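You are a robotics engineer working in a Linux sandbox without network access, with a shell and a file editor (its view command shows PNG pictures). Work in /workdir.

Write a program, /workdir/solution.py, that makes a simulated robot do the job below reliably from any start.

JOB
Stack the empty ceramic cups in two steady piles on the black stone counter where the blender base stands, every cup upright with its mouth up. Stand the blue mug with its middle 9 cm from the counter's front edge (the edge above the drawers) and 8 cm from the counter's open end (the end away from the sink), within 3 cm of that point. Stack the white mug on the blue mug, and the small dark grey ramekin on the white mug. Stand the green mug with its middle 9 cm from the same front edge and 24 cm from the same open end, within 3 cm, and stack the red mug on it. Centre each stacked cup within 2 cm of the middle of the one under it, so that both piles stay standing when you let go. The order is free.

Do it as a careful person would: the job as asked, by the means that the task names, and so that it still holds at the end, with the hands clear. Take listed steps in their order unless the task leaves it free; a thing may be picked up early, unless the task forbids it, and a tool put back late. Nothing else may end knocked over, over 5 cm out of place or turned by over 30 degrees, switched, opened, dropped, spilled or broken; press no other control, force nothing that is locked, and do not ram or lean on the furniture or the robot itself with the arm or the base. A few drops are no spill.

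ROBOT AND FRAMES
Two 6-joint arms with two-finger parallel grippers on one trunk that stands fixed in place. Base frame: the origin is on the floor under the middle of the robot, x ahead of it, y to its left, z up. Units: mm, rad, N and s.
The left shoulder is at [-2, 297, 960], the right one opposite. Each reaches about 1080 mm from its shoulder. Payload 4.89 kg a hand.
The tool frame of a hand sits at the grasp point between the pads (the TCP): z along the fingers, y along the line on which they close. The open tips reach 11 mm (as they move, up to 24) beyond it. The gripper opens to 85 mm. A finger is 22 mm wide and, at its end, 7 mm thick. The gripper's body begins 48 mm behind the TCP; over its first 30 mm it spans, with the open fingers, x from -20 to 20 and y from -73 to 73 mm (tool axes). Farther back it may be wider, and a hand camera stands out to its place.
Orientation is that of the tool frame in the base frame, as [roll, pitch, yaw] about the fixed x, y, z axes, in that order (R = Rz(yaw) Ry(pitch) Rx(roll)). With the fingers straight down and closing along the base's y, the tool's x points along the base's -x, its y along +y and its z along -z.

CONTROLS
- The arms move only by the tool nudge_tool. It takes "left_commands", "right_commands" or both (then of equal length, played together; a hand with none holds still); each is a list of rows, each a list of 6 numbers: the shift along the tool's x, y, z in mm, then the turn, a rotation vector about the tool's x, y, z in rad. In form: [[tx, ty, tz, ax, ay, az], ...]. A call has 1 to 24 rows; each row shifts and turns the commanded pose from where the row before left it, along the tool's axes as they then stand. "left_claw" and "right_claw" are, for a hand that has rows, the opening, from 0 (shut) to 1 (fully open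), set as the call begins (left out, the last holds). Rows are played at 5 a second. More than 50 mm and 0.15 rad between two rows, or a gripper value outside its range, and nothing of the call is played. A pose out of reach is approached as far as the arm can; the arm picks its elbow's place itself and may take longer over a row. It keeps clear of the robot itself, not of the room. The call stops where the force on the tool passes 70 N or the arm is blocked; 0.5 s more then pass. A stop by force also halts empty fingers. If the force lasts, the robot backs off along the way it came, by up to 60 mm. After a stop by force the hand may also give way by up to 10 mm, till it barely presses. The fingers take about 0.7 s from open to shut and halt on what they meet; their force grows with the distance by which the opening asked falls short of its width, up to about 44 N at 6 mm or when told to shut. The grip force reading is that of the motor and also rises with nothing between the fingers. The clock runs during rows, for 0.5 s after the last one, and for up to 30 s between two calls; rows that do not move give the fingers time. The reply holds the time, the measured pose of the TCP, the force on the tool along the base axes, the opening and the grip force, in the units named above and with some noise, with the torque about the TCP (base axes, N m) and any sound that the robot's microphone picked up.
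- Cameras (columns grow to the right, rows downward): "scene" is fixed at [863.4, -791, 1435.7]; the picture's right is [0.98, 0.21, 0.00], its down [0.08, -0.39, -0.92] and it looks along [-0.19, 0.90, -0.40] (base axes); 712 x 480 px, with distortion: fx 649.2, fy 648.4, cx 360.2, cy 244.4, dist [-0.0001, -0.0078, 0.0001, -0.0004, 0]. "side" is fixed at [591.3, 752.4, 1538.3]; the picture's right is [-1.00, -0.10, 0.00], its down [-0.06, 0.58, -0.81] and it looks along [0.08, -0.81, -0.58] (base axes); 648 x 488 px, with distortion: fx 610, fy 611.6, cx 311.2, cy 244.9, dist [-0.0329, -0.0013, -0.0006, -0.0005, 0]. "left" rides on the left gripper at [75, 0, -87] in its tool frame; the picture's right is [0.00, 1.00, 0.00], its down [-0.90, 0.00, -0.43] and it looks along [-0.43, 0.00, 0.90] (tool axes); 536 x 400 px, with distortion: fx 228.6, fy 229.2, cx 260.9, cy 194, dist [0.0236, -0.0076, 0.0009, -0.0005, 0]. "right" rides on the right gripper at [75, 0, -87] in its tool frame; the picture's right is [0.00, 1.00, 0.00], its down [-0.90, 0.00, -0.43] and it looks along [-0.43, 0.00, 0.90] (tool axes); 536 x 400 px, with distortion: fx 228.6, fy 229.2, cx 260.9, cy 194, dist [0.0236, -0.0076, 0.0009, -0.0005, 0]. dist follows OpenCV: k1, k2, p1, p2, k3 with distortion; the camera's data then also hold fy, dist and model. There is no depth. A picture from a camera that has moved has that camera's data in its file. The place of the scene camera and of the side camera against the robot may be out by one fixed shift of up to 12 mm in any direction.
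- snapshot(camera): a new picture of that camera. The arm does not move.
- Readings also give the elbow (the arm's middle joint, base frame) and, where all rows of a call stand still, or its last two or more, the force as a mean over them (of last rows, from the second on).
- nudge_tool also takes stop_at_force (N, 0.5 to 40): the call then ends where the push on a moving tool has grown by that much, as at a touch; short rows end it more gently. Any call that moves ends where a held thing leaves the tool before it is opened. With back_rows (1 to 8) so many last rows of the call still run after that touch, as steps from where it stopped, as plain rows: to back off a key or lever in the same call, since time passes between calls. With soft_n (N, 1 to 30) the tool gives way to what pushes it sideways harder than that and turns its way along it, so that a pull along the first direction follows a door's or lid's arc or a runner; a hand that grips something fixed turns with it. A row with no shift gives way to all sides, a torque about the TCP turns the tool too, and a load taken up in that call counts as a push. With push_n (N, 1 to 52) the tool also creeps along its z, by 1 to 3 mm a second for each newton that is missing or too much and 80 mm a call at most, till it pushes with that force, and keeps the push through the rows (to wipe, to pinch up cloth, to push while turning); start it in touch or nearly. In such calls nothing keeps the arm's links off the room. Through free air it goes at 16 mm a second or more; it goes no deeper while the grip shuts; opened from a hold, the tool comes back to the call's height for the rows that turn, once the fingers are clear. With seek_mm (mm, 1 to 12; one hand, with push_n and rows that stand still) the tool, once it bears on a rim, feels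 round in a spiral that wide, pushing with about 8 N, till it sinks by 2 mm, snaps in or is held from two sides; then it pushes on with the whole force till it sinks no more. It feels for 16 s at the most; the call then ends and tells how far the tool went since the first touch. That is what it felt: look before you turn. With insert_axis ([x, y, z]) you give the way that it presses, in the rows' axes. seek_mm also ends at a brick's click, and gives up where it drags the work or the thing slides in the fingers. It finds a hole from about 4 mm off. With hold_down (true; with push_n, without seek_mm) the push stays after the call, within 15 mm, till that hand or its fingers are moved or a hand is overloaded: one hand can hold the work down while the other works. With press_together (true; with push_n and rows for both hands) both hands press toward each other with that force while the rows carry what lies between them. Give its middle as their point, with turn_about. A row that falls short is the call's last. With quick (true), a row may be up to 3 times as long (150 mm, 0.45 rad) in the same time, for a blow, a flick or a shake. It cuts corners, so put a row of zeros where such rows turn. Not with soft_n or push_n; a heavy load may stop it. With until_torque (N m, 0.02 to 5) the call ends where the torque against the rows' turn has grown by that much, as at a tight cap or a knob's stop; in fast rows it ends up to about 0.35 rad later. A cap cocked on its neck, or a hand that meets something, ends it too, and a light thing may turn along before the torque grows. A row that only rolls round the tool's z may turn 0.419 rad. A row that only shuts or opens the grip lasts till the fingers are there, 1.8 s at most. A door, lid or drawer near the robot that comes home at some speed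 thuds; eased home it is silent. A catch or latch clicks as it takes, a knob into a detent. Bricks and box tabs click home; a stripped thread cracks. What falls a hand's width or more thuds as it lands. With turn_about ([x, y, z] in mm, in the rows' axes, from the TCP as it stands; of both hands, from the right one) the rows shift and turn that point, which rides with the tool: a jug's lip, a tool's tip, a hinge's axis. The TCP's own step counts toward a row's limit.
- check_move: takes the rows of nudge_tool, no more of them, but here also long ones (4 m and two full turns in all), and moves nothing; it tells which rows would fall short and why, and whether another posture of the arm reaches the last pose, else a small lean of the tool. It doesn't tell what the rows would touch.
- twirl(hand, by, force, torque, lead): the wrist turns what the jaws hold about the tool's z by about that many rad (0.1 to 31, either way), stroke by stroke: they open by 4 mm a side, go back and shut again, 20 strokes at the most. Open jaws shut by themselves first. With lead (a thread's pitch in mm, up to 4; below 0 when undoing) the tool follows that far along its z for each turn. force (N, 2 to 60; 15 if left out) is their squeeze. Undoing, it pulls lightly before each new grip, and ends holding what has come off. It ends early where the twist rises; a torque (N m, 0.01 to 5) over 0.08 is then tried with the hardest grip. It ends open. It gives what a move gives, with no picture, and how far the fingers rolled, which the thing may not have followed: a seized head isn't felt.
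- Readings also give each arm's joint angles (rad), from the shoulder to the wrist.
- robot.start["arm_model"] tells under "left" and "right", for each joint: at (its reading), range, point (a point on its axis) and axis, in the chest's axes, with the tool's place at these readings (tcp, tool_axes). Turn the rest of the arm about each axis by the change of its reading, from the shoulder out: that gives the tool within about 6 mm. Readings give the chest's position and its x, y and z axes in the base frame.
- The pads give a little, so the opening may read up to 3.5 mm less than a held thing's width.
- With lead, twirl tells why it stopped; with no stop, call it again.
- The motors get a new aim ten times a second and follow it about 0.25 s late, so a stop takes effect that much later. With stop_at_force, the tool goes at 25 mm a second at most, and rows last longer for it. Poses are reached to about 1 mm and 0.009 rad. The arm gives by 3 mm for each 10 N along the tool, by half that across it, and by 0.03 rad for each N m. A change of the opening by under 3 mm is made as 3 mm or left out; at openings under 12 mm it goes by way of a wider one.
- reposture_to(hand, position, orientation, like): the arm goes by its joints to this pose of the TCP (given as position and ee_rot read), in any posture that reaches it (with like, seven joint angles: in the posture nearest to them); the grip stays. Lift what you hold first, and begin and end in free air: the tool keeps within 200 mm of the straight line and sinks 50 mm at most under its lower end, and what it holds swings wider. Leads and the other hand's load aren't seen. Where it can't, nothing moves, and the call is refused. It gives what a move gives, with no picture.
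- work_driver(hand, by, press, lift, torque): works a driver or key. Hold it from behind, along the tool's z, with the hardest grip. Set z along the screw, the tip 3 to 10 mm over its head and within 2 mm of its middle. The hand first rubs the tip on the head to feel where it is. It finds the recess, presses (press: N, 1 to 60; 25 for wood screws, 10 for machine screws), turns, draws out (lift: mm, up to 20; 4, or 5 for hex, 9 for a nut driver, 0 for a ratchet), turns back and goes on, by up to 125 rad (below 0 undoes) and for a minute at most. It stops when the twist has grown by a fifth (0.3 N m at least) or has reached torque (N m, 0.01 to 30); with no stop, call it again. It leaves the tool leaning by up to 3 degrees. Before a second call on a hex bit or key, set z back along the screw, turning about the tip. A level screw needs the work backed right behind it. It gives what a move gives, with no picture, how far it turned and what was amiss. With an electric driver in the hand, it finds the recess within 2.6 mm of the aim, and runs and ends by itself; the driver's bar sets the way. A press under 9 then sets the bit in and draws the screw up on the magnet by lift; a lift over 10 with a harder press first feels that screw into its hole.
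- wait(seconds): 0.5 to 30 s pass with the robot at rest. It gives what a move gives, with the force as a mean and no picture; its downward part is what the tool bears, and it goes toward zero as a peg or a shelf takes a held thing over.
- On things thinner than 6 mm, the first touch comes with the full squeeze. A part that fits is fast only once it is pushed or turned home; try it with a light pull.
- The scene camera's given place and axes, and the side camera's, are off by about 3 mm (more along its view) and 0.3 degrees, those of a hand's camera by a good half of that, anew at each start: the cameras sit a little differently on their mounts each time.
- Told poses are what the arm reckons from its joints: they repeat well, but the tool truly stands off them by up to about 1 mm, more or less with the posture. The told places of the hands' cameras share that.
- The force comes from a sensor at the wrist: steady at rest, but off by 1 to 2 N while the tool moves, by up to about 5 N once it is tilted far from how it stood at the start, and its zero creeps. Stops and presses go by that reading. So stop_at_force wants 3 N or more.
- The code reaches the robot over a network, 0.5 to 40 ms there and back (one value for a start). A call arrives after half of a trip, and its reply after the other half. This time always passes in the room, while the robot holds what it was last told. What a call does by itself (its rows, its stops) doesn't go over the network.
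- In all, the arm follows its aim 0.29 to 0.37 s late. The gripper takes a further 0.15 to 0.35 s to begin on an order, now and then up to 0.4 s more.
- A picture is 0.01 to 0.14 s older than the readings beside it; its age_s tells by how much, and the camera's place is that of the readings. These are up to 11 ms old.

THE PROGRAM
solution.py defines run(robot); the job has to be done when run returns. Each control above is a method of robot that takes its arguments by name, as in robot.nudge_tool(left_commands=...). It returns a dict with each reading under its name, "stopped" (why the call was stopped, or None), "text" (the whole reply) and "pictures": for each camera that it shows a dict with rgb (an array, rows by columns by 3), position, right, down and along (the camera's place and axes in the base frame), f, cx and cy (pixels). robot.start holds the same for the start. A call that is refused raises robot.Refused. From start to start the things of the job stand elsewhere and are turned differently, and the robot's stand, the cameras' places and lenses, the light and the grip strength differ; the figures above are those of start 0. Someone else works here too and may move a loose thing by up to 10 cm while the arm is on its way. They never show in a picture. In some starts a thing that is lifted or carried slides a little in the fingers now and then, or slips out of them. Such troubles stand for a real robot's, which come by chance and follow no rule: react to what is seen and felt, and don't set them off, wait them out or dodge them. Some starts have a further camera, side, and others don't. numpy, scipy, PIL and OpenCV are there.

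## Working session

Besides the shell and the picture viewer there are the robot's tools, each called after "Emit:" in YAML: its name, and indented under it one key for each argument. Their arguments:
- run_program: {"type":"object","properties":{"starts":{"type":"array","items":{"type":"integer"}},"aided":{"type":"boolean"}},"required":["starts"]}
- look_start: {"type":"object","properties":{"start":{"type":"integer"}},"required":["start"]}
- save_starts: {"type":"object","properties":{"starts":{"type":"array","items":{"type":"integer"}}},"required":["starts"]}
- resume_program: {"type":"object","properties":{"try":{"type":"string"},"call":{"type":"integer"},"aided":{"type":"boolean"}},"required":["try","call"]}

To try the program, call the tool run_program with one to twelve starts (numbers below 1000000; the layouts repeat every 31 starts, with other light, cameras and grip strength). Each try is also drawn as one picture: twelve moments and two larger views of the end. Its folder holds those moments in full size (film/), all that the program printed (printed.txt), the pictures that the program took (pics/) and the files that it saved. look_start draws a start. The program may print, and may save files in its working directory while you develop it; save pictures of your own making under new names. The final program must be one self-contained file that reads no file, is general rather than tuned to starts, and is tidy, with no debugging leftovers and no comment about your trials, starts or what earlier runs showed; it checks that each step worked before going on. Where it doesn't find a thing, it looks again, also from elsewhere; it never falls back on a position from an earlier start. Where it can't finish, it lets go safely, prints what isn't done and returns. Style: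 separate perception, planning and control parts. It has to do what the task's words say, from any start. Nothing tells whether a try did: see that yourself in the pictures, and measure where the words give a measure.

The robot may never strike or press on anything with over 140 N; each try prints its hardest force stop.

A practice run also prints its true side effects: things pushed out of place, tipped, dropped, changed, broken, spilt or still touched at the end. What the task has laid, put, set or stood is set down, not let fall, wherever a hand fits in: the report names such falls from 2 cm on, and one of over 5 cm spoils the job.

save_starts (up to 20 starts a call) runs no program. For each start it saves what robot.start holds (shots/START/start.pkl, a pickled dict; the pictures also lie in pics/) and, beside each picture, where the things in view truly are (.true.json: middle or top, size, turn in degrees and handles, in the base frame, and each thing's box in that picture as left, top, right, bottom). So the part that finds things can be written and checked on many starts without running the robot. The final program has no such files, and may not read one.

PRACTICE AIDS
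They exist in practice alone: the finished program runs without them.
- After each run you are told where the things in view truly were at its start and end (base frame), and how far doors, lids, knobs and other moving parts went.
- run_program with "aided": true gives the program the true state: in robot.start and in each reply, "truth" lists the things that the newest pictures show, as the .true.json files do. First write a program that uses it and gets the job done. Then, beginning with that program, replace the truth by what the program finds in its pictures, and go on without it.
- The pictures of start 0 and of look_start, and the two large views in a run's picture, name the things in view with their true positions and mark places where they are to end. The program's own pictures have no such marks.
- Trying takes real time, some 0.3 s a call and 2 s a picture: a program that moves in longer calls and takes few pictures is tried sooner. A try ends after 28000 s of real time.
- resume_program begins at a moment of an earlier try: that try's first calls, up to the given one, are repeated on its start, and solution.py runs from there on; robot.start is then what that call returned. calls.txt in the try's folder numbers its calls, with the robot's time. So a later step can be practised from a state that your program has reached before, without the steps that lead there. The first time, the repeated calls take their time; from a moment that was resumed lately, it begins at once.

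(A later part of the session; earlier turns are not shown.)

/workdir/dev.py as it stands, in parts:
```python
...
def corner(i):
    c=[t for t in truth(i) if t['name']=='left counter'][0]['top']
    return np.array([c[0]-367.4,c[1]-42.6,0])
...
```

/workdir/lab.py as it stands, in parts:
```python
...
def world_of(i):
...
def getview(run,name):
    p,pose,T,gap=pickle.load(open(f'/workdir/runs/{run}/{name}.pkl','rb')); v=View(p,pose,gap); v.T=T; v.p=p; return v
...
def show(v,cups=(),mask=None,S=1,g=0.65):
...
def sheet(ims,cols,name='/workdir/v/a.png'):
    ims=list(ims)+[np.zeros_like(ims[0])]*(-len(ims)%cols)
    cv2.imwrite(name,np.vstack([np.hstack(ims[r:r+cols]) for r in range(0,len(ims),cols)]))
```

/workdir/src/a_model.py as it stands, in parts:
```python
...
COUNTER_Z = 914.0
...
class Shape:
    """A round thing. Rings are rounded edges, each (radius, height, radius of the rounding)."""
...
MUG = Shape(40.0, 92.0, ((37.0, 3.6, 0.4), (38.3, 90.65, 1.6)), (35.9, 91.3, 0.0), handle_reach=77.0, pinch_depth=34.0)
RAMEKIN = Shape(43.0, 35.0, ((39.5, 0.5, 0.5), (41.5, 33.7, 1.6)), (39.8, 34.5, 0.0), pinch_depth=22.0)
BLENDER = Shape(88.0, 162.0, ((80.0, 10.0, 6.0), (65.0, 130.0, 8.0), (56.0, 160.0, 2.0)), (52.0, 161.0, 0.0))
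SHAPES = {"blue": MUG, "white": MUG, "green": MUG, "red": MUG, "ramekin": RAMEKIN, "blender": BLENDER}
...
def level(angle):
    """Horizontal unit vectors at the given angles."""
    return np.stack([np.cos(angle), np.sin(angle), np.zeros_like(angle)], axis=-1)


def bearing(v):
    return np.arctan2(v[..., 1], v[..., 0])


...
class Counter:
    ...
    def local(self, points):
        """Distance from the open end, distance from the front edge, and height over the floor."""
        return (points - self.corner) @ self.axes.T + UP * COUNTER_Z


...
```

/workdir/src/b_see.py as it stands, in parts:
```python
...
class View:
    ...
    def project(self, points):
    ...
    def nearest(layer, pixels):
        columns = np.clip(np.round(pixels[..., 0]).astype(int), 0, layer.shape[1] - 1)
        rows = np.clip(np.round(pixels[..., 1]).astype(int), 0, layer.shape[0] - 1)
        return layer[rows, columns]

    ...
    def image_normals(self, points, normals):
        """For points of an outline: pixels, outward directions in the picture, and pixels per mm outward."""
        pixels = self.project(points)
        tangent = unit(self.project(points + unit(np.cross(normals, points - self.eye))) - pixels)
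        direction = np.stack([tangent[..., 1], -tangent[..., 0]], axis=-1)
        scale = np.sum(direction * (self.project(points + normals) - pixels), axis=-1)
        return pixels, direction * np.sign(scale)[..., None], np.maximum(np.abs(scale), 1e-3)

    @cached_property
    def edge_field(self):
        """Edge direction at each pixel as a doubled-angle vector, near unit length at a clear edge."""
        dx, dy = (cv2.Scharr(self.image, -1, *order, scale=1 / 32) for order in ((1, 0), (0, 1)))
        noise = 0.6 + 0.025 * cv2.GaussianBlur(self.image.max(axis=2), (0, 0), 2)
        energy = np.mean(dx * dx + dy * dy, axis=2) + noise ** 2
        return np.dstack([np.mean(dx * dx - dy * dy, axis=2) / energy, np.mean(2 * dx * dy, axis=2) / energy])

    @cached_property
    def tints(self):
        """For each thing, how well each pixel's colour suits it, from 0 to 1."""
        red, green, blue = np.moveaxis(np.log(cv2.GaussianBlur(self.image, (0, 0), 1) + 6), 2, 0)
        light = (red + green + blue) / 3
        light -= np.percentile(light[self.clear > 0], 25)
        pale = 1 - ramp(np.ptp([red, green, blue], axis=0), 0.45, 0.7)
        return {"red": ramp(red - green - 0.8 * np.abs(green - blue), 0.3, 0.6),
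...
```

```bash
cd /workdir; cat src/c_plan.py src/d_control.py; cat lab.py dev.py
```

```text
# ======================================================================================
# Planning: reach, clearance, grasps and paths
# ======================================================================================

TIP_REACH = 22.0            # of nearly shut finger tips beyond the TCP
FINGER_HALF_WIDTH = 11.0
APPROACH_GAP = 50.0         # between the fingers while they go over a rim
HOVER = 75.0                # from a pinch up to the pose from which the hand looks at the cup
CARRY_HEIGHT = 22.0         # of a carried cup over what is under it
LEAST_GAP = 5.0             # to anything that is not to be touched

# Spheres (x, y, z, radius) in the tool frame.
FINGER_SPHERES = np.array([(0, side * y, z, r) for side in (-1, 1) for y, z, r in ((30, 8, 13), (36, -18, 19))], float)
HAND_SPHERES = np.array([(0, -45, -58, 24), (0, 45, -58, 24), (0, 0, -82, 36), (0, 0, -120, 46), (0, 0, -165, 42),
                         (0, 0, -210, 44), (0, 0, -255, 50), (81, 0, -99, 24), (-46, 0, -110, 26)], float)


class ArmModel:
    """Closed-form posture of one arm, with its link lengths taken from the robot's own description."""

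    def __init__(self, start, side):
        model = start["arm_model"][side]
        axes = np.array(start["chest axes"])
        base, shoulder, _, elbow, wrist1, wrist2, wrist3, tcp = \
            np.array(model["point"] + [model["tcp"]]) @ axes + start["chest position"]
        normal = np.array(model["axis"][1]) @ axes
        self.base = base
        self.shoulder_offset, self.forearm_offset, self.wrist_offset = (np.array([shoulder, elbow, wrist2]) - base) @ normal
        self.upper_arm = np.linalg.norm(np.cross(elbow - shoulder, normal))
        self.forearm = np.linalg.norm(wrist1 - elbow)
        self.wrist_link = abs((wrist3 - wrist2) @ (np.array(model["axis"][5]) @ axes))
        self.tool_length = abs((tcp - wrist2) @ (np.array(model["axis"][6]) @ axes))
        self.twist_limit = model["range"][6][1]

    def azimuth(self, points):
        reach = points - self.base
        return bearing(reach) - np.arcsin(np.clip(self.wrist_offset / apart(points, self.base), -1, 1))

    def unwound(self, poses):
        """The same poses with the heading counted the way the wrist has to turn."""
        poses = np.array(poses, float)
        azimuth = self.azimuth(poses[..., :3] - self.tool_length * rotation(poses)[..., 2])
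        poses[..., 3] = azimuth + wrap(poses[..., 3] - azimuth)
        return poses

    def posture(self, poses, turns):
        """For each pose: the reach left to spare (negative when out of reach) and spheres round the links."""
        tool = turns[:, :, 2]
        wrist3 = poses[:, :3] - self.tool_length * tool
        azimuth = self.azimuth(wrist3)
        ahead, normal = level(azimuth), level(azimuth + np.pi / 2)
        wrist2 = wrist3 - self.wrist_link * unit(np.cross(tool, normal))
        wrist1 = wrist2 + (self.forearm_offset - self.wrist_offset) * normal
        out, up = np.sum((wrist1 - self.base) * ahead, axis=1), wrist1[:, 2] - self.base[2]
        span = np.hypot(out, up)
        cosine = (self.upper_arm ** 2 + span ** 2 - self.forearm ** 2) / (2 * self.upper_arm * span)
        rise = np.arctan2(up, out) + np.arccos(np.clip(cosine, -1, 1))
        elbow = (self.base + self.forearm_offset * normal
                 + self.upper_arm * (ahead * np.cos(rise)[:, None] + UP * np.sin(rise)[:, None]))
        spare = np.minimum(self.upper_arm + self.forearm - 6 - span, span - 230)
        spare = np.where(np.abs(poses[:, 3] - azimuth) < self.twist_limit - 0.25, spare, -100)
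        outward = unit(wrist1 - wrist2)
        links = [((wrist2 + wrist3) / 2, 42), (wrist2, 48), (wrist2 + 62 * outward, 44), (wrist1 + 10 * outward, 50),
                 (elbow, 65), (elbow + (self.shoulder_offset - self.forearm_offset) * normal, 70)]
        links += [(wrist1 + share * (elbow - wrist1), 46) for share in (0.15, 0.3, 0.45, 0.6, 0.8)]
        return spare, np.stack([centre for centre, _ in links], axis=1), np.array([r for _, r in links], float)


def cup_discs(cup):
    """Upright discs (x, y, z, radius, half height) that together enclose a cup."""
    shape = cup.shape
    if shape is BLENDER:
        return [(*(cup.foot + UP * (low + high) / 2), radius, (high - low) / 2) for radius, low, high in BLENDER_DISCS]
    middle = (cup.foot + cup.rim) / 2
    sine, cosine = np.sin(cup.lean), abs(np.cos(cup.lean))
    body = [(*middle, shape.radius + shape.height / 2 * sine, shape.height / 2 * cosine + shape.radius * sine)]
    if not shape.handle_reach:
        return body
    at_handle = cup.rim - 29 * cup.axis
    if cup.handle is None:
        return body + [(*at_handle, shape.handle_reach, 25)]
    return body + [(*(at_handle + reach * cup.handle), 11, 25) for reach in (50, shape.handle_reach - 10)]


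class Obstacles:
    """Everything that the arm has to keep clear of, as upright prisms in the counter's frame."""

    def __init__(self, world, without=(), open_cup=None):
        self.counter = world.counter
        discs = [d for cup in world.cups.values() if cup.name not in without and cup.name != open_cup
                 for d in cup_discs(cup)]
        if open_cup:
            discs += cup_discs(world.cups[open_cup])[1:]
        self.prisms = [(np.mean(box, axis=1), np.ptp(box, axis=1) / 2, 0.0) for box in FURNITURE]
        self.prisms += [(self.counter.local(np.array(d[:3])), np.array([0, 0, d[4]]), d[3]) for d in discs]

    def distance(self, points, radius=0.0, half_height=0.0, above_counter=False):
        """Distance to the nearest obstacle from points, or from upright discs round them."""
        local = self.counter.local(points)
        nearest = np.full(local.shape[:-1], np.inf)
        for centre, half, rounding in self.prisms[int(above_counter):]:
            gap = np.abs(local - centre) - half
            side = np.hypot(np.maximum(gap[..., 0], 0), np.maximum(gap[..., 1], 0))
            side += np.minimum(np.maximum(gap[..., 0], gap[..., 1]), 0) - rounding - radius
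            top = gap[..., 2] - half_height
            outside = np.hypot(np.maximum(side, 0), np.maximum(top, 0))
            nearest = np.minimum(nearest, outside + np.minimum(np.maximum(side, top), 0))
        return nearest

    def clearance(self, arm, poses):
        """For each pose the least gap round the arm and the hand, negative where it is out of reach."""
        turns = rotation(poses)
        spare, links, radii = arm.posture(poses, turns)
        spheres = np.vstack([FINGER_SPHERES, HAND_SPHERES])
        hand = poses[:, None, :3] + np.einsum("nij,kj->nki", turns, spheres[:, :3])
        gaps = self.distance(np.concatenate([links, hand], axis=1)) - np.r_[radii, spheres[:, 3]]
        return np.where(spare >= 0, gaps.min(axis=1), spare - 100)

    def load_clearance(self, poses, held, like):
        """The least gap round a held cup at poses that differ from `like` in place and heading only."""
        discs = np.array(cup_discs(from_tool(held, like)))
        turns = Rotation.from_euler("z", poses[:, 3:4] - like[3]).as_matrix()
        centres = poses[:, None, :3] + np.einsum("nij,kj->nki", turns, discs[:, :3] - like[:3])
        return self.distance(centres, discs[:, 3], discs[:, 4], above_counter=True).min(axis=1), centres[:, 0]


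def pinch_pose(cup, heading, tilt, side):
    """The pose that pinches the cup's wall, with its middle on the given side of the fingers."""
    shape = cup.shape
    sine, cosine = np.sin(tilt), np.cos(tilt)
    depth = shape.pinch_depth - TIP_REACH * cosine - FINGER_HALF_WIDTH * sine
    front = TIP_REACH * sine + FINGER_HALF_WIDTH * cosine
    back = depth * sine / cosine + FINGER_HALF_WIDTH / cosine
    inner = np.sqrt((shape.mouth[0] - shape.mouth[2]) ** 2 - ((front + back) / 2) ** 2)
    position = (cup.rim - UP * depth - level(heading) * (front - back) / 2
                - side * level(heading + np.pi / 2) * (shape.radius + inner) / 2)
    return np.r_[position, heading, tilt, 0.0]


def crowding(gap, wanted=40.0):
    """A cost that grows as a gap falls short of the one wanted."""
    return np.maximum(0, 1 - gap / wanted) ** 2


def handle_cost(handle, wanted):
    """Handles in a pile should point about the same way."""
    if handle is None or wanted is None:
        return 0.0
    return 1.5 * np.maximum(0, np.abs(wrap(handle - wanted)) - 0.4) ** 2


def column_clearance(obstacles, arm, poses, top):
    """The least gap on the way straight up from each pose."""
    gaps = [obstacles.clearance(arm, raised(poses, by)) for by in np.linspace(0, top, 3)]
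    return np.min(gaps, axis=0)


def plan_pinches(world, arms, name, target, wanted_handle):
    """Ways to pinch a cup from which it can be set down at the target: (cost, side of the arm, pose), best first."""
    cup = world.cups[name]
    at_pick, at_place = Obstacles(world, open_cup=name), Obstacles(world, without=[name])
    placed = replace(cup, foot=target, axis=UP)
    headings = np.radians(np.arange(0, 360, 10))
    handle = None if cup.handle is None else bearing(cup.handle)
    found = []
    for side, arm in arms.items():
        for tilt in np.radians([10, 20, 28, 35, 42]):
            for flank in (-1, 1):
                picks = arm.unwound([pinch_pose(cup, h, tilt, flank) for h in headings])
                places = arm.unwound([pinch_pose(placed, h, tilt, flank) for h in headings])
                pick_gap = column_clearance(at_pick, arm, picks, HOVER)
                place_gap = column_clearance(at_place, arm, places, HOVER)
                turn = places[None, :, 3] - picks[:, None, 3]
                onward = 0.15 * np.abs(turn) + np.where(place_gap > LEAST_GAP, 3 * crowding(place_gap), np.inf)
                if handle is not None:
                    tip = placed.rim - 29 * UP + (cup.shape.handle_reach - 10) * level(handle + turn)
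                    handle_gap = at_place.distance(tip, 11, 25, above_counter=True)
                    onward += np.where(handle_gap > LEAST_GAP, 3 * crowding(handle_gap), np.inf)
                    onward += handle_cost(handle + turn, wanted_handle)
                twist = np.abs(picks[:, 3] - arm.azimuth(picks[:, :3]))
                cost = onward.min(axis=1) + 6 * crowding(pick_gap) + 3 * tilt ** 2 + 0.15 * twist
                found += [(c, side, pose) for c, pose, gap in zip(cost, picks, pick_gap)
                          if gap > LEAST_GAP and np.isfinite(c)]
    return sorted(found, key=lambda way: way[0])


def upright_pose(pose, held, foot, turn=0.0):
    """The pose, turned from the given one about the vertical, that holds the cup upright with its foot at a point."""
    axis = from_tool(held, pose).axis
    righting = Rotation.from_rotvec(unit(np.cross(axis, UP)) * np.arccos(np.clip(axis[2], -1, 1)))
    tool = (Rotation.from_euler("z", turn) * righting).as_matrix() @ rotation(pose)
    return make_pose(foot - tool @ held.foot, tool)


def plan_set_down(world, arm, pose, held, target, wanted_handle):
    """The pose in which the held cup stands on the target, or None."""
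    obstacles = Obstacles(world, without=[held.name])
    poses = arm.unwound([upright_pose(pose, held, target, turn) for turn in np.radians(np.arange(0, 360, 5))])
    load_gap, _ = obstacles.load_clearance(raised(poses, CARRY_HEIGHT), held, poses[0])
    gap = np.minimum(column_clearance(obstacles, arm, poses, HOVER), load_gap)
    cost = 0.15 * np.abs(poses[:, 3] - pose[3]) + 4 * crowding(gap)
    if held.handle is not None:
        cost += handle_cost(bearing(rotation(poses) @ held.handle), wanted_handle)
    cost[gap < LEAST_GAP] = np.inf
    return poses[np.argmin(cost)] if np.isfinite(cost.min()) else None


def travel(poses):
    """Lengths of the steps between poses, with turns counted as the way that the wrist makes."""
    steps = np.diff(poses, axis=0)
    return np.hypot(np.linalg.norm(steps[:, :3], axis=1), 200 * np.linalg.norm(steps[:, 3:], axis=1))


def resample(poses, at):
    marks = np.r_[0, np.cumsum(travel(poses) + 1e-9)]
    return np.stack([np.interp(at * marks[-1], marks, column) for column in poses.T], axis=1)


class PathPlanner:
    """Cheapest way between two poses: short, clear of things, and with a load low and over the counter."""

    STEP = 30.0

    def __init__(self, obstacles, arm, start, goal, held=None):
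        self.obstacles, self.arm, self.start, self.goal, self.held = obstacles, arm, start, goal, held
        gaps, _ = self.gaps(np.array([start, goal]))
        self.least = min(LEAST_GAP, gaps.min() - 2)

    def gaps(self, poses):
        gap = self.obstacles.clearance(self.arm, poses)
        if self.held is None:
            return gap, 0.0
        load_gap, middle = self.obstacles.load_clearance(poses, self.held, self.goal)
        local = self.obstacles.counter.local(middle)
        height = local[:, 2] - COUNTER_Z - self.held.shape.height / 2
        over_edge = crowding(local[:, :2].min(axis=1), 70.0)
        return np.minimum(gap, load_gap), np.maximum(0, height - CARRY_HEIGHT) / 30 + 20 * over_edge

    def price(self, poses):
        gap, risk = self.gaps(poses)
        return np.where(gap >= self.least, 1 + 25 * crowding(gap) + risk, np.inf)

    def line_cost(self, a, b):
        ends = np.array([a, b])
        length = travel(ends)[0]
        return self.price(resample(ends, np.linspace(0, 1, int(length / 8) + 2))).mean() * (length + 1e-6)

    def search(self):
        """Dijkstra on a lattice of places, over which the orientation blends from the start's to the goal's."""
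        ends = np.array([self.start, self.goal])
        low, high = ends[:, :3].min(axis=0) - [180, 180, 0], ends[:, :3].max(axis=0) + [181, 181, 181]
        places = np.stack(np.meshgrid(*map(np.arange, low, high, [self.STEP] * 3), indexing="ij"), axis=-1)
        index = np.arange(places[..., 0].size).reshape(places.shape[:3])
        places = places.reshape(-1, 3)
        from_start, from_goal = np.linalg.norm(places - ends[:, None, :3], axis=2)
        share = (from_start / (from_start + from_goal + 1e-9))[:, None]
        poses = np.vstack([np.c_[places, (1 - share) * self.start[3:] + share * self.goal[3:]], ends])
        first, last = len(places), len(places) + 1
        pairs = [np.c_[np.full(12, end), np.argsort(distance)[:12]] for end, distance in ((first, from_start), (last, from_goal))]
        padded = np.pad(index, 1, constant_values=-1)
        for offset in list(np.ndindex(3, 3, 3))[:13]:
            neighbour = padded[tuple(slice(o, o + n) for o, n in zip(offset, index.shape))]
            pairs.append(np.c_[index[neighbour >= 0], neighbour[neighbour >= 0]])
        a, b = np.vstack(pairs).T
        price = self.price(poses)
        weight = (price[a] + price[b]) / 2 * (np.linalg.norm(poses[a, :3] - poses[b, :3], axis=1) + 1e-3)
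        free = np.isfinite(weight)
        graph = sparse.coo_matrix((weight[free], (a[free], b[free])), shape=(len(poses),) * 2)
        cost, previous = dijkstra(graph.tocsr(), directed=False, indices=last, return_predecessors=True)
        if not np.isfinite(cost[first]):
            return None
        chain = [first]
        while chain[-1] != last:
            chain.append(previous[chain[-1]])
        return poses[chain]

    def plan(self):
        """The poses to go through, or None."""
        ends = np.array([self.start, self.goal])
        if self.line_cost(*ends) < 1.5 * travel(ends)[0] + 30:
            return ends
        chain = self.search()
        if chain is None:
            return ends if np.isfinite(self.line_cost(*ends)) else None
        best = [(0.0, [0])]
        for j in range(1, len(chain)):
            options = [(cost + self.line_cost(chain[i], chain[j]) + 15, way + [j]) for i, (cost, way) in enumerate(best)]
            best.append(min(options))
        return chain[best[-1][1]] if np.isfinite(best[-1][0]) else None


# ======================================================================================
# Control: moving and feeling with one hand
# ======================================================================================

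FULL_OPENING = 85.0
MAX_ROWS = 24


class Hand:
    def __init__(self, robot, side):
        self.robot, self.side = robot, side
        self.arm = ArmModel(robot.start, side)
        self.reply = robot.start

    def reading(self, name):
        return np.array(self.reply[f"{self.side}_{name}"], float)

    @property
    def pose(self):
        turn = Rotation.from_euler("xyz", self.reading("ee_rot")).as_matrix()
        return self.arm.unwound(make_pose(self.reading("position"), turn))

    def play(self, poses, gap=None, **options):
        """Go through the poses, one a row. Returns why the robot stopped early, or None."""
        poses = np.vstack([self.pose, poses])
        turns = rotation(poses)
        shifts = np.einsum("nji,nj->ni", turns[:-1], np.diff(poses[:, :3], axis=0))
        twists = Rotation.from_matrix(np.einsum("nji,njk->nik", turns[:-1], turns[1:])).as_rotvec()
        options[f"{self.side}_commands"] = np.c_[shifts, twists].tolist()
        if gap is not None:
            options[f"{self.side}_claw"] = gap / FULL_OPENING
        self.reply = self.robot.nudge_tool(**options)
        return self.reply["stopped"]

    def follow(self, path, step=28.0, gap=None, **options):
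        """Follow a path smoothly, with at most `step` mm in a row. Returns why it stopped early, or None."""
        path = np.vstack([self.pose, path])
        rows = int(travel(path).sum() / step * 1.25) + 1
        ramp = np.minimum(np.minimum(np.arange(rows) + 1, rows - np.arange(rows)), max(1, rows / 6))
        poses = resample(path, np.cumsum(ramp) / ramp.sum())
        for part in np.array_split(poses, (rows - 1) // MAX_ROWS + 1):
            stopped = self.play(part, gap, **options)
            if stopped:
                return stopped
        return None

    def set_gap(self, gap):
        """Open or shut the fingers and give them time. Returns the opening that they reach."""
        self.play([self.pose] * 4, gap)
        return float(self.reading("opening"))


import sys,time,os
exec(''.join(open(f'/workdir/src/{n}.py').read() for n in ['a_model','b_see','c_plan']))
from dev import *
np.set_printoptions(precision=2,suppress=True,linewidth=200)
def world_of(i):
    T=truth(i); c=corner(i)+UP*914; W=World(Counter(c,U))
    mugs=[t for t in T if t['name']=='mug']
    for n,uv in dict(white=(407,120),blue=(332,276),red=(347,445),green=(501,366)).items():
        t=min(mugs,key=lambda t:np.linalg.norm(W.counter.local(np.array(t['centre'],float))[:2]-uv))
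        W.cups[n]=Cup(n,np.r_[axis_of(t),914],handle=level(np.radians(t['yaw']-60)))
    t=[t for t in T if t['name']=='ramekin'][0]; W.cups['ramekin']=Cup('ramekin',np.r_[axis_of(t),914])
    W.cups['blender']=Cup('blender',W.counter.point(119.6,289.4))
    return W
def getview(run,name):
    p,pose,T,gap=pickle.load(open(f'/workdir/runs/{run}/{name}.pkl','rb')); v=View(p,pose,gap); v.T=T; v.p=p; return v
def true_near(v,foot,kind):
    T=[t for t in v.T if t['name']==kind]
    f=lambda t:np.r_[axis_of(t),t['centre'][2]-t['size'][2]/2]
    t=min(T,key=lambda t:np.linalg.norm(f(t)-foot)); return f(t),t
def show(v,cups=(),mask=None,S=1,g=0.65):
    im=gam(np.clip(v.image,0,255)[:,:,::-1],g).copy()
    m=v.clear if mask is None else mask
    im[m==0]=im[m==0]*0.7+np.array([60,0,60])
    im=cv2.resize(im,None,fx=S,fy=S,interpolation=cv2.INTER_CUBIC)
    for c in cups:
        if c is None: continue
        P,N,ok,_=outline(c.shape,c.foot[None],c.axis[None],v.eye,60)
        for q in (v.project(P[ok])+.5)*S-.5: cv2.circle(im,(int(round(q[0])),int(round(q[1]))),1 if S>1 else 0,(0,255,255),-1)
        if c.handle is not None:
            q=v.project(np.array([c.rim-8*c.axis+r*c.handle for r in (40,70)]))*S; cv2.line(im,tuple(q[0].astype(int)),tuple(q[1].astype(int)),(255,255,0),1)
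    return im
def sheet(ims,cols,name='/workdir/v/a.png'):
    ims=list(ims)+[np.zeros_like(ims[0])]*(-len(ims)%cols)
    cv2.imwrite(name,np.vstack([np.hstack(ims[r:r+cols]) for r in range(0,len(ims),cols)]))
import json,pickle,glob,numpy as np,cv2
U=np.array([1,-1,0])/2**.5; V=np.array([1,1,0])/2**.5
def load(i): return pickle.load(open(f'shots/{i}/start.pkl','rb'))
def truth(i):
    T={}
    for f in glob.glob(f'shots/{i}/pics/*.true.json'):
        for t in json.load(open(f))['things']:
            T[(t['name'],tuple(t.get('centre',t.get('top'))))]=t
    return list(T.values())
def corner(i):
    c=[t for t in truth(i) if t['name']=='left counter'][0]['top']
    return np.array([c[0]-367.4,c[1]-42.6,0])
def K(p): return np.array([[p['f'],0,p['cx']],[0,p['fy'],p['cy']],[0,0,1]])
def Rc(p): return np.array([p['right'],p['down'],p['along']],float)
def ray(p,px):
    n=cv2.undistortPoints(np.array(px,float).reshape(-1,1,2),K(p),np.array(p['dist'],float)).reshape(-1,2)
    d=np.c_[n,np.ones(len(n))]@Rc(p); return d/np.linalg.norm(d,axis=1)[:,None]
def proj(p,X):
    c=(np.atleast_2d(X)-p['position'])@Rc(p).T
    return cv2.projectPoints(c,np.zeros(3),np.zeros(3),K(p),np.array(p['dist'],float))[0].reshape(-1,2)
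def gam(im,g=0.55): return (255*(im/255.)**g).astype(np.uint8)
def axis_of(t):
    a=np.radians(t['yaw']); c=np.array(t['centre'][:2],float)
    if t['name']!='mug': return c
    return c+np.array([[np.cos(a),-np.sin(a)],[np.sin(a),np.cos(a)]])@[-1.6,14.7]
def tri(rays):
    A=sum(np.eye(3)-np.outer(d,d) for o,d in rays); b=sum((np.eye(3)-np.outer(d,d))@o for o,d in rays)
    return np.linalg.solve(A,b)
def circ(c,r,z,n=90):
    a=np.linspace(0,2*np.pi,n); return np.c_[c[0]+r*np.cos(a),c[1]+r*np.sin(a),np.full(n,z)]
def crop(p,centre,half,S,curves=(),g=0.55):
    q=proj(p,centre)[0]; x0,y0=int(q[0]-half),int(q[1]-half)
    M=np.array([[S,0,-x0*S],[0,S,-y0*S]],float)
    im=cv2.warpAffine(gam(p['rgb'][:,:,::-1],g),M,(int(2*half*S),)*2,flags=cv2.INTER_CUBIC)
    for X,col in curves:
        for w in (proj(p,X)-[x0,y0])*S: cv2.circle(im,(int(round(w[0])),int(round(w[1]))),1,col,-1)
    return im
```

```bash
cd /workdir; cat src/x_test1.py src/x_test2.py; ls runs; ls runs/004_start1; cat > t3.py <<'E'
exec(open('lab.py').read())
ims=[]
for i in (1,2,3,4):
    for n in ('first_left','first_right','edge','survey1','survey2'):
        v=getview(f'004_start{i}',n); ims.append(cv2.resize(show(v),None,fx=.7,fy=.7))
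sheet(ims,5)
E
python t3.py
```

```text
import pickle,time
def axis_of(t):
    a=np.radians(t['yaw']); c=np.array(t['centre'][:2],float)
    if t['name']!='mug': return c
    return c+np.array([[np.cos(a),-np.sin(a)],[np.sin(a),np.cos(a)]])@[-1.6,14.7]
def world_of(T):
    c=[t for t in T if t['name']=='left counter'][0]['top']
    W=World(Counter(np.array([c[0]-367.4,c[1]-42.6,914]),unit(np.array([1.,-1,0])))); W.blender=W.counter.point(119.6,289.4)
    mugs=[t for t in T if t['name']=='mug']
    for n,uv in dict(white=(407,120),blue=(332,276),red=(347,445),green=(501,366)).items():
        t=min(mugs,key=lambda t:np.linalg.norm(W.counter.local(np.array(t['centre'],float))[:2]-uv))
        W.cups[n]=Cup(n,np.r_[axis_of(t),914],handle=level(np.radians(t['yaw']-60)))
    t=[t for t in T if t['name']=='ramekin'][0]; W.cups['ramekin']=Cup('ramekin',np.r_[axis_of(t),914])
    return W
def run(robot):
    np.set_printoptions(precision=1,suppress=True,linewidth=200)
    W=world_of(robot.start['truth']); H={s:Hand(robot,s) for s in('left','right')}; arms={s:h.arm for s,h in H.items()}
    def snap(name,cam,h,near=None):
        r=robot.snapshot(camera=cam); snap.T=r['truth']; pickle.dump((r['pictures'][cam],h.pose,r['truth'],float(h.reading('opening'))),open(name+'.pkl','wb'))
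        if near is not None:
            t=[t for t in r['truth'] if t['name'] in('mug','ramekin')]
            if t:
                t=min(t,key=lambda t:np.linalg.norm(np.r_[axis_of(t),t['foot_top_z'][0]]-near)); print('   ',name,'true-exp',np.r_[axis_of(t),t['foot_top_z'][0]]-near,'tilt',t['tilt'],t['foot_top_z'])
    def go(h,goal,held=None,**k):
        t=time.time();p=PathPlanner(Obstacles(W,without=[held.name] if held else []),h.arm,h.pose,goal,held).plan(); t=time.time()-t
        s=h.follow(p[1:],**k); s and print('  go',s,h.pose,h.reading('force'),h.reading('opening'),h.reply['text'][-200:])
    park={s:np.r_[330,sg*430,1230,0,0,0] for s,sg in(('left',1),('right',-1))}
    cur=None
    P=lambda u,v,z,hd,t:np.r_[W.counter.point(u,v,z),np.radians([hd,t]),0]
    for s,sg in(('left',1),('right',-1)):
        H[s].follow([np.r_[340,sg*230,1260,-sg*0.3,0.15,0]],step=40)
    for s in H: snap('first_'+s,s,H[s])
    go(H['left'],park['left']); h=H['right']
    go(h,P(170,170,1200,45,0)); snap('edge','right',h)
    go(h,P(330,130,1220,30,15)); snap('survey1','right',h)
    go(h,park['right']); h=H['left']
    go(h,P(-10,370,1150,-15,20)); snap('survey2','left',h); go(h,park['left']); snap('scene0','scene',h)
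    for n,below,uv in [('blue',None,(80,90)),('white','blue',0),('green',None,(240,90)),('red','green',0),('ramekin','white',0)]:
        tgt=W.counter.point(*uv) if below is None else W.cups[below].rim
        want=bearing(W.cups[below or {'blue':'white','green':'red'}[n]].handle)
        c,side,pick=plan_pinches(W,arms,n,tgt,want)[0]; print(n,side,c,np.degrees(pick[3:]))
        if cur and cur!=side: go(H[cur],park[cur])
        cur=side;h=H[side]
        go(h,raised(pick,HOVER),gap=APPROACH_GAP); snap(n+'_hover',side,h,W.cups[n].foot)
        tt=min([t for t in snap.T if t['name'] in('mug','ramekin')],key=lambda t:np.linalg.norm(axis_of(t)-W.cups[n].foot[:2]))
        if np.linalg.norm(axis_of(tt)-W.cups[n].foot[:2])>4:
            print('MOVED',tt); W.cups[n]=Cup(n,np.r_[axis_of(tt),914],handle=level(np.radians(tt['yaw']-60)) if n!='ramekin' else None)
            c,side,pick=plan_pinches(W,{side:h.arm},n,tgt,want)[0]; go(h,raised(pick,HOVER)); snap(n+'_hover',side,h,W.cups[n].foot)
        s=h.follow([pick],step=5,stop_at_force=8); s and print(s)
        print(' open',h.set_gap(0),h.reading('force'),h.reading('torque'),h.reading('grasp_force'),h.pose[:3]-pick[:3])
        held=to_tool(W.cups[n],pick)
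        print(h.follow([raised(pick,CARRY_HEIGHT)],step=8),h.reading('force'),h.reading('torque'),h.reading('opening')); snap(n+'_lift',side,h,from_tool(held,h.pose).foot)
        place=plan_set_down(W,h.arm,h.pose,held,tgt,want); print(np.degrees(place[3:]))
        go(h,raised(place,CARRY_HEIGHT),held,step=20); snap(n+'_over',side,h,from_tool(held,h.pose).foot)
        h.follow([raised(place,6)],step=6)
        print((h.follow([raised(place,-12)],step=1.2,stop_at_force=4) or '')[:18],h.pose[:3]-place[:3],h.reading('force'),h.reading('torque')); snap(n+'_down',side,h,tgt)
        h.set_gap(40); h.follow([raised(h.pose,HOVER)],step=12); snap(n+'_free',side,h,tgt)
        W.cups[n]=from_tool(held,place)
    go(h,park[cur]); snap('end','scene',h)
def run(robot):
    np.set_printoptions(precision=2,suppress=True,linewidth=200)
    h=Hand(robot,'right'); g=np.r_[470,-120,1150,0.5,0.35,0]
    h.follow([g]); p0=h.pose; R=rotation(p0); tot=np.zeros(3)
    def mv(d,n=1,still=0,**k):
        nonlocal tot
        h.reply=robot.nudge_tool(right_commands=[list(R.T@np.array(d)/n)+[0,0,0]]*n+[[0]*6]*still,**k); tot=tot+d
        e=h.pose-p0; print(d,n,still,e[:3]-tot,e[3:]*1000)
    mv([0,0,0]);mv([0,0,0],4)
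    for d in ([.5,0,0],[.5,0,0],[0,1,0],[0,-1,0],[2,0,0],[-2,0,0]): mv(d)
    for d in ([0,0,-15],[0,0,15],[0,0,-15],[0,0,15],[30,0,0],[-30,0,0]): mv(d,4)
    mv([0,0,0],4)
    for d in ([0,0,-10],[0,0,-10],[0,0,10]): mv(d,10,stop_at_force=4)
    h.reply=robot.wait(seconds=1); print(h.pose-p0, h.reading('force'),h.reading('torque'))
002_start0
003_start0
004_start1
004_start2
004_start3
004_start4
004_start5
004_start6
004_start7
004_start8
005_start4
blue_down.pkl
blue_free.pkl
blue_hover.pkl
blue_lift.pkl
blue_over.pkl
calls.txt
edge.pkl
end.pkl
film
film.png
first_left.pkl
first_right.pkl
green_down.pkl
green_free.pkl
green_hover.pkl
green_lift.pkl
green_over.pkl
pics
printed.txt
ramekin_down.pkl
ramekin_free.pkl
ramekin_hover.pkl
ramekin_lift.pkl
ramekin_over.pkl
red_down.pkl
red_free.pkl
red_hover.pkl
red_lift.pkl
red_over.pkl
scene0.pkl
solution.py
survey1.pkl
survey2.pkl
white_down.pkl
white_free.pkl
white_hover.pkl
white_lift.pkl
white_over.pkl
```

View /workdir/v/a.png

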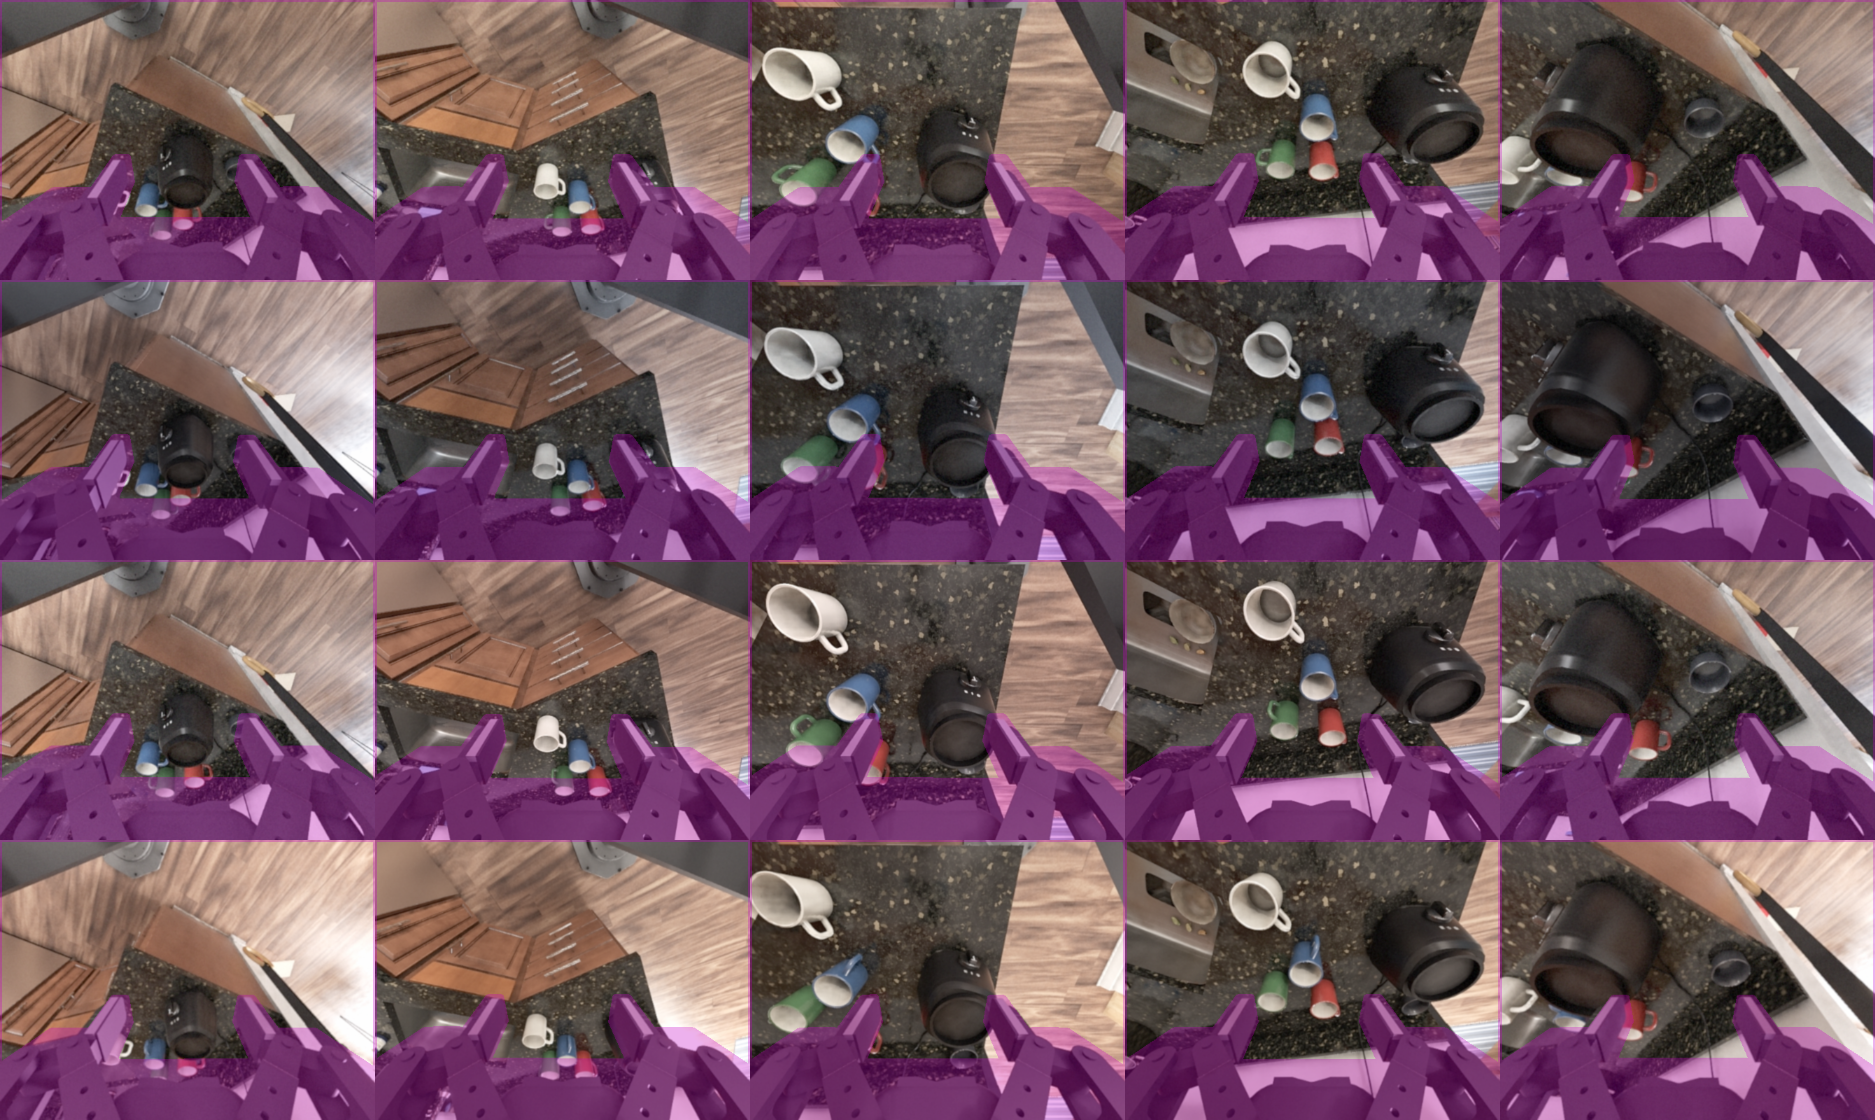

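View /workdir/start0/pics/000_scene.png

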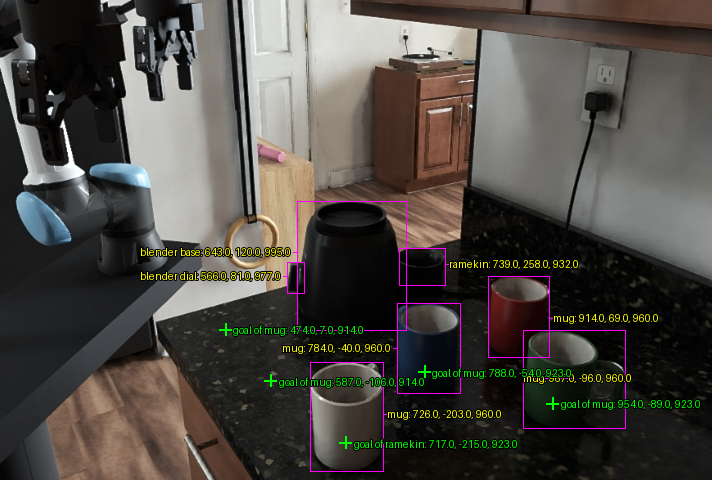

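```bash
cd /workdir; python - <<'E'
s=open('src/a_model.py').read()
s=s.replace("RAMEKIN = Shape(43.0, 35.0, ((39.5, 0.5, 0.5), (41.5, 33.7, 1.6)), (39.8, 34.5, 0.0), pinch_depth=22.0)","RAMEKIN = Shape(43.0, 35.0, ((40.0, 0.2, 0.2), (40.8, 33.4, 2.2)), (40.2, 35.0, 0.0), pinch_depth=22.0)")
s=s.replace("BLENDER = Shape(88.0, 162.0, ((80.0, 10.0, 6.0), (65.0, 130.0, 8.0), (56.0, 160.0, 2.0)), (52.0, 161.0, 0.0))","BLENDER = Shape(88.0, 162.0, ((81.0, 3.5, 8.0), (73.4, 130.0, 0.0), (57.3, 160.4, 0.0)), (51.2, 161.7, 0.0))")
open('src/a_model.py','w').write(s)
E
cat > src/b2_find.py <<'E'
def lattice(*ranges):
    """All combinations of the values in the ranges, one a row."""
    return np.stack(np.meshgrid(*ranges, indexing="ij"), axis=-1).reshape(-1, len(ranges))


def corner_contrast(views, trials, margin):
    """For each trial (x, y, direction of the front edge): how clearly both edges part dark stone from wood."""
    corners = np.c_[trials[:, :2], np.full(len(trials), COUNTER_Z)][:, None]
    along, inward = level(trials[:, 2:]), level(trials[:, 2:] + np.pi / 2)
    run = np.linspace(20, 220, 11)[:, None]
    edges = []
    for way, normal in ((along, inward), (inward, along)):
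        total, count = 0.0, 2.0
        for view in views:
            inside, outside = (view.project(corners + run * way + side * margin * normal) for side in (1, -1))
            seen = view.nearest(view.clear, inside) & view.nearest(view.clear, outside)
            step = view.nearest(view.warmth, outside) - view.nearest(view.warmth, inside)
            total, count = total + np.sum(seen * np.tanh(1.5 * step), axis=1), count + seen.sum(axis=1)
        edges.append(total / count)
    return np.sqrt(np.prod(np.maximum(edges, 0), axis=0))


def find_counter(views, near=None):
    """The counter's corner between its front edge and its open end, or None."""
    if near is None:
        trials = lattice(np.arange(100, 700, 24), np.arange(-400, 400, 24), np.radians(np.arange(-130, 40, 8)))
        best = trials[np.argmax(corner_contrast(views, trials, 24))]
    else:
        best = np.r_[near.corner[:2], bearing(near.along)]
    for margin in (18, 9, 4):
        trials = best + lattice(*[np.arange(-6, 7)] * 3) * margin * [1 / 3, 1 / 3, 1 / 600]
        contrast = corner_contrast(views, trials, margin)
        best = trials[contrast > contrast.max() - 0.03].mean(axis=0)
    return Counter(np.r_[best[:2], COUNTER_Z], level(best[2])) if contrast.max() > 0.4 else None
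E
python - <<'E'
s=open('/workdir/src/b_see.py').read()
s=s.replace('''    @cached_property
    def tints(self):''','''    @cached_property
    def warmth(self):
        """High on wood and low on the stone, its specks included."""
        red, green, _ = np.moveaxis(self.image, 2, 0)
        return cv2.medianBlur(np.log(np.maximum(2 * red - green, 0) + 8), 5)

    @cached_property
    def tints(self):''')
open('/workdir/src/b_see.py','w').write(s)
s=open('/workdir/lab.py').read().replace("'b_see',","'b_see','b2_find',")
open('/workdir/lab.py','w').write(s)
E
cat > t3.py <<'E'
exec(open('lab.py').read())
for i in range(1,9):
    V_={n:getview(f'004_start{i}',n) for n in ('first_left','first_right','edge')}
    W=world_of(i); t=time.time()
    c=find_counter([V_['first_left'],V_['first_right']]); t=time.time()-t
    d=find_counter([V_['edge']],c)
    f=lambda c,vs: (W.counter.local(c.corner)[:2],round(np.degrees(bearing(c.along)),1),corner_contrast(vs,np.r_[c.corner[:2],bearing(c.along)][None],4))
    print(i,f(c,[V_['first_left'],V_['first_right']]),f(d,[V_['edge']]),round(t,2),W.counter.local(V_['edge'].eye))
E
python t3.py
```

```text
1 (array([ 5.16, -2.58]), np.float64(-44.1), array([0.45])) (array([ 6.93, -0.03]), np.float64(-42.7), array([0.57])) 0.29 [ 169.85   95.46 1287.8 ]
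2 (array([ 5.76, -1.67]), np.float64(-44.1), array([0.41])) (array([5.16, 7.26]), np.float64(-44.7), array([0.68])) 0.28 [ 170.98   94.05 1287.9 ]
3 (array([-2.92, -4.51]), np.float64(-45.1), array([0.28])) (array([1.99, 3.44]), np.float64(-43.7), array([0.68])) 0.27 [ 169.56   95.46 1286.8 ]
4 (array([-3.02,  0.85]), np.float64(-45.5), array([0.43])) (array([2.41, 6.12]), np.float64(-44.5), array([0.68])) 0.28 [ 170.41   95.04 1287.4 ]
5 (array([2.31, 5.46]), np.float64(-44.9), array([0.45])) (array([3.27, 3.78]), np.float64(-43.9), array([0.67])) 0.28 [ 168.93   95.53 1288.3 ]
6 (array([-1.62, -5.59]), np.float64(-45.6), array([0.29])) (array([1.96, 5.57]), np.float64(-44.8), array([0.72])) 0.28 [ 169.49   94.26 1287.  ]
7 (array([2.17, 8.52]), np.float64(-45.2), array([0.48])) (array([4.  , 5.89]), np.float64(-44.4), array([0.65])) 0.26 [ 169.     94.33 1289.  ]
8 (array([-4.48, -2.35]), np.float64(-45.1), array([0.24])) (array([2.41, 2.48]), np.float64(-43.8), array([0.69])) 0.28 [ 170.13   96.17 1287.3 ]
```

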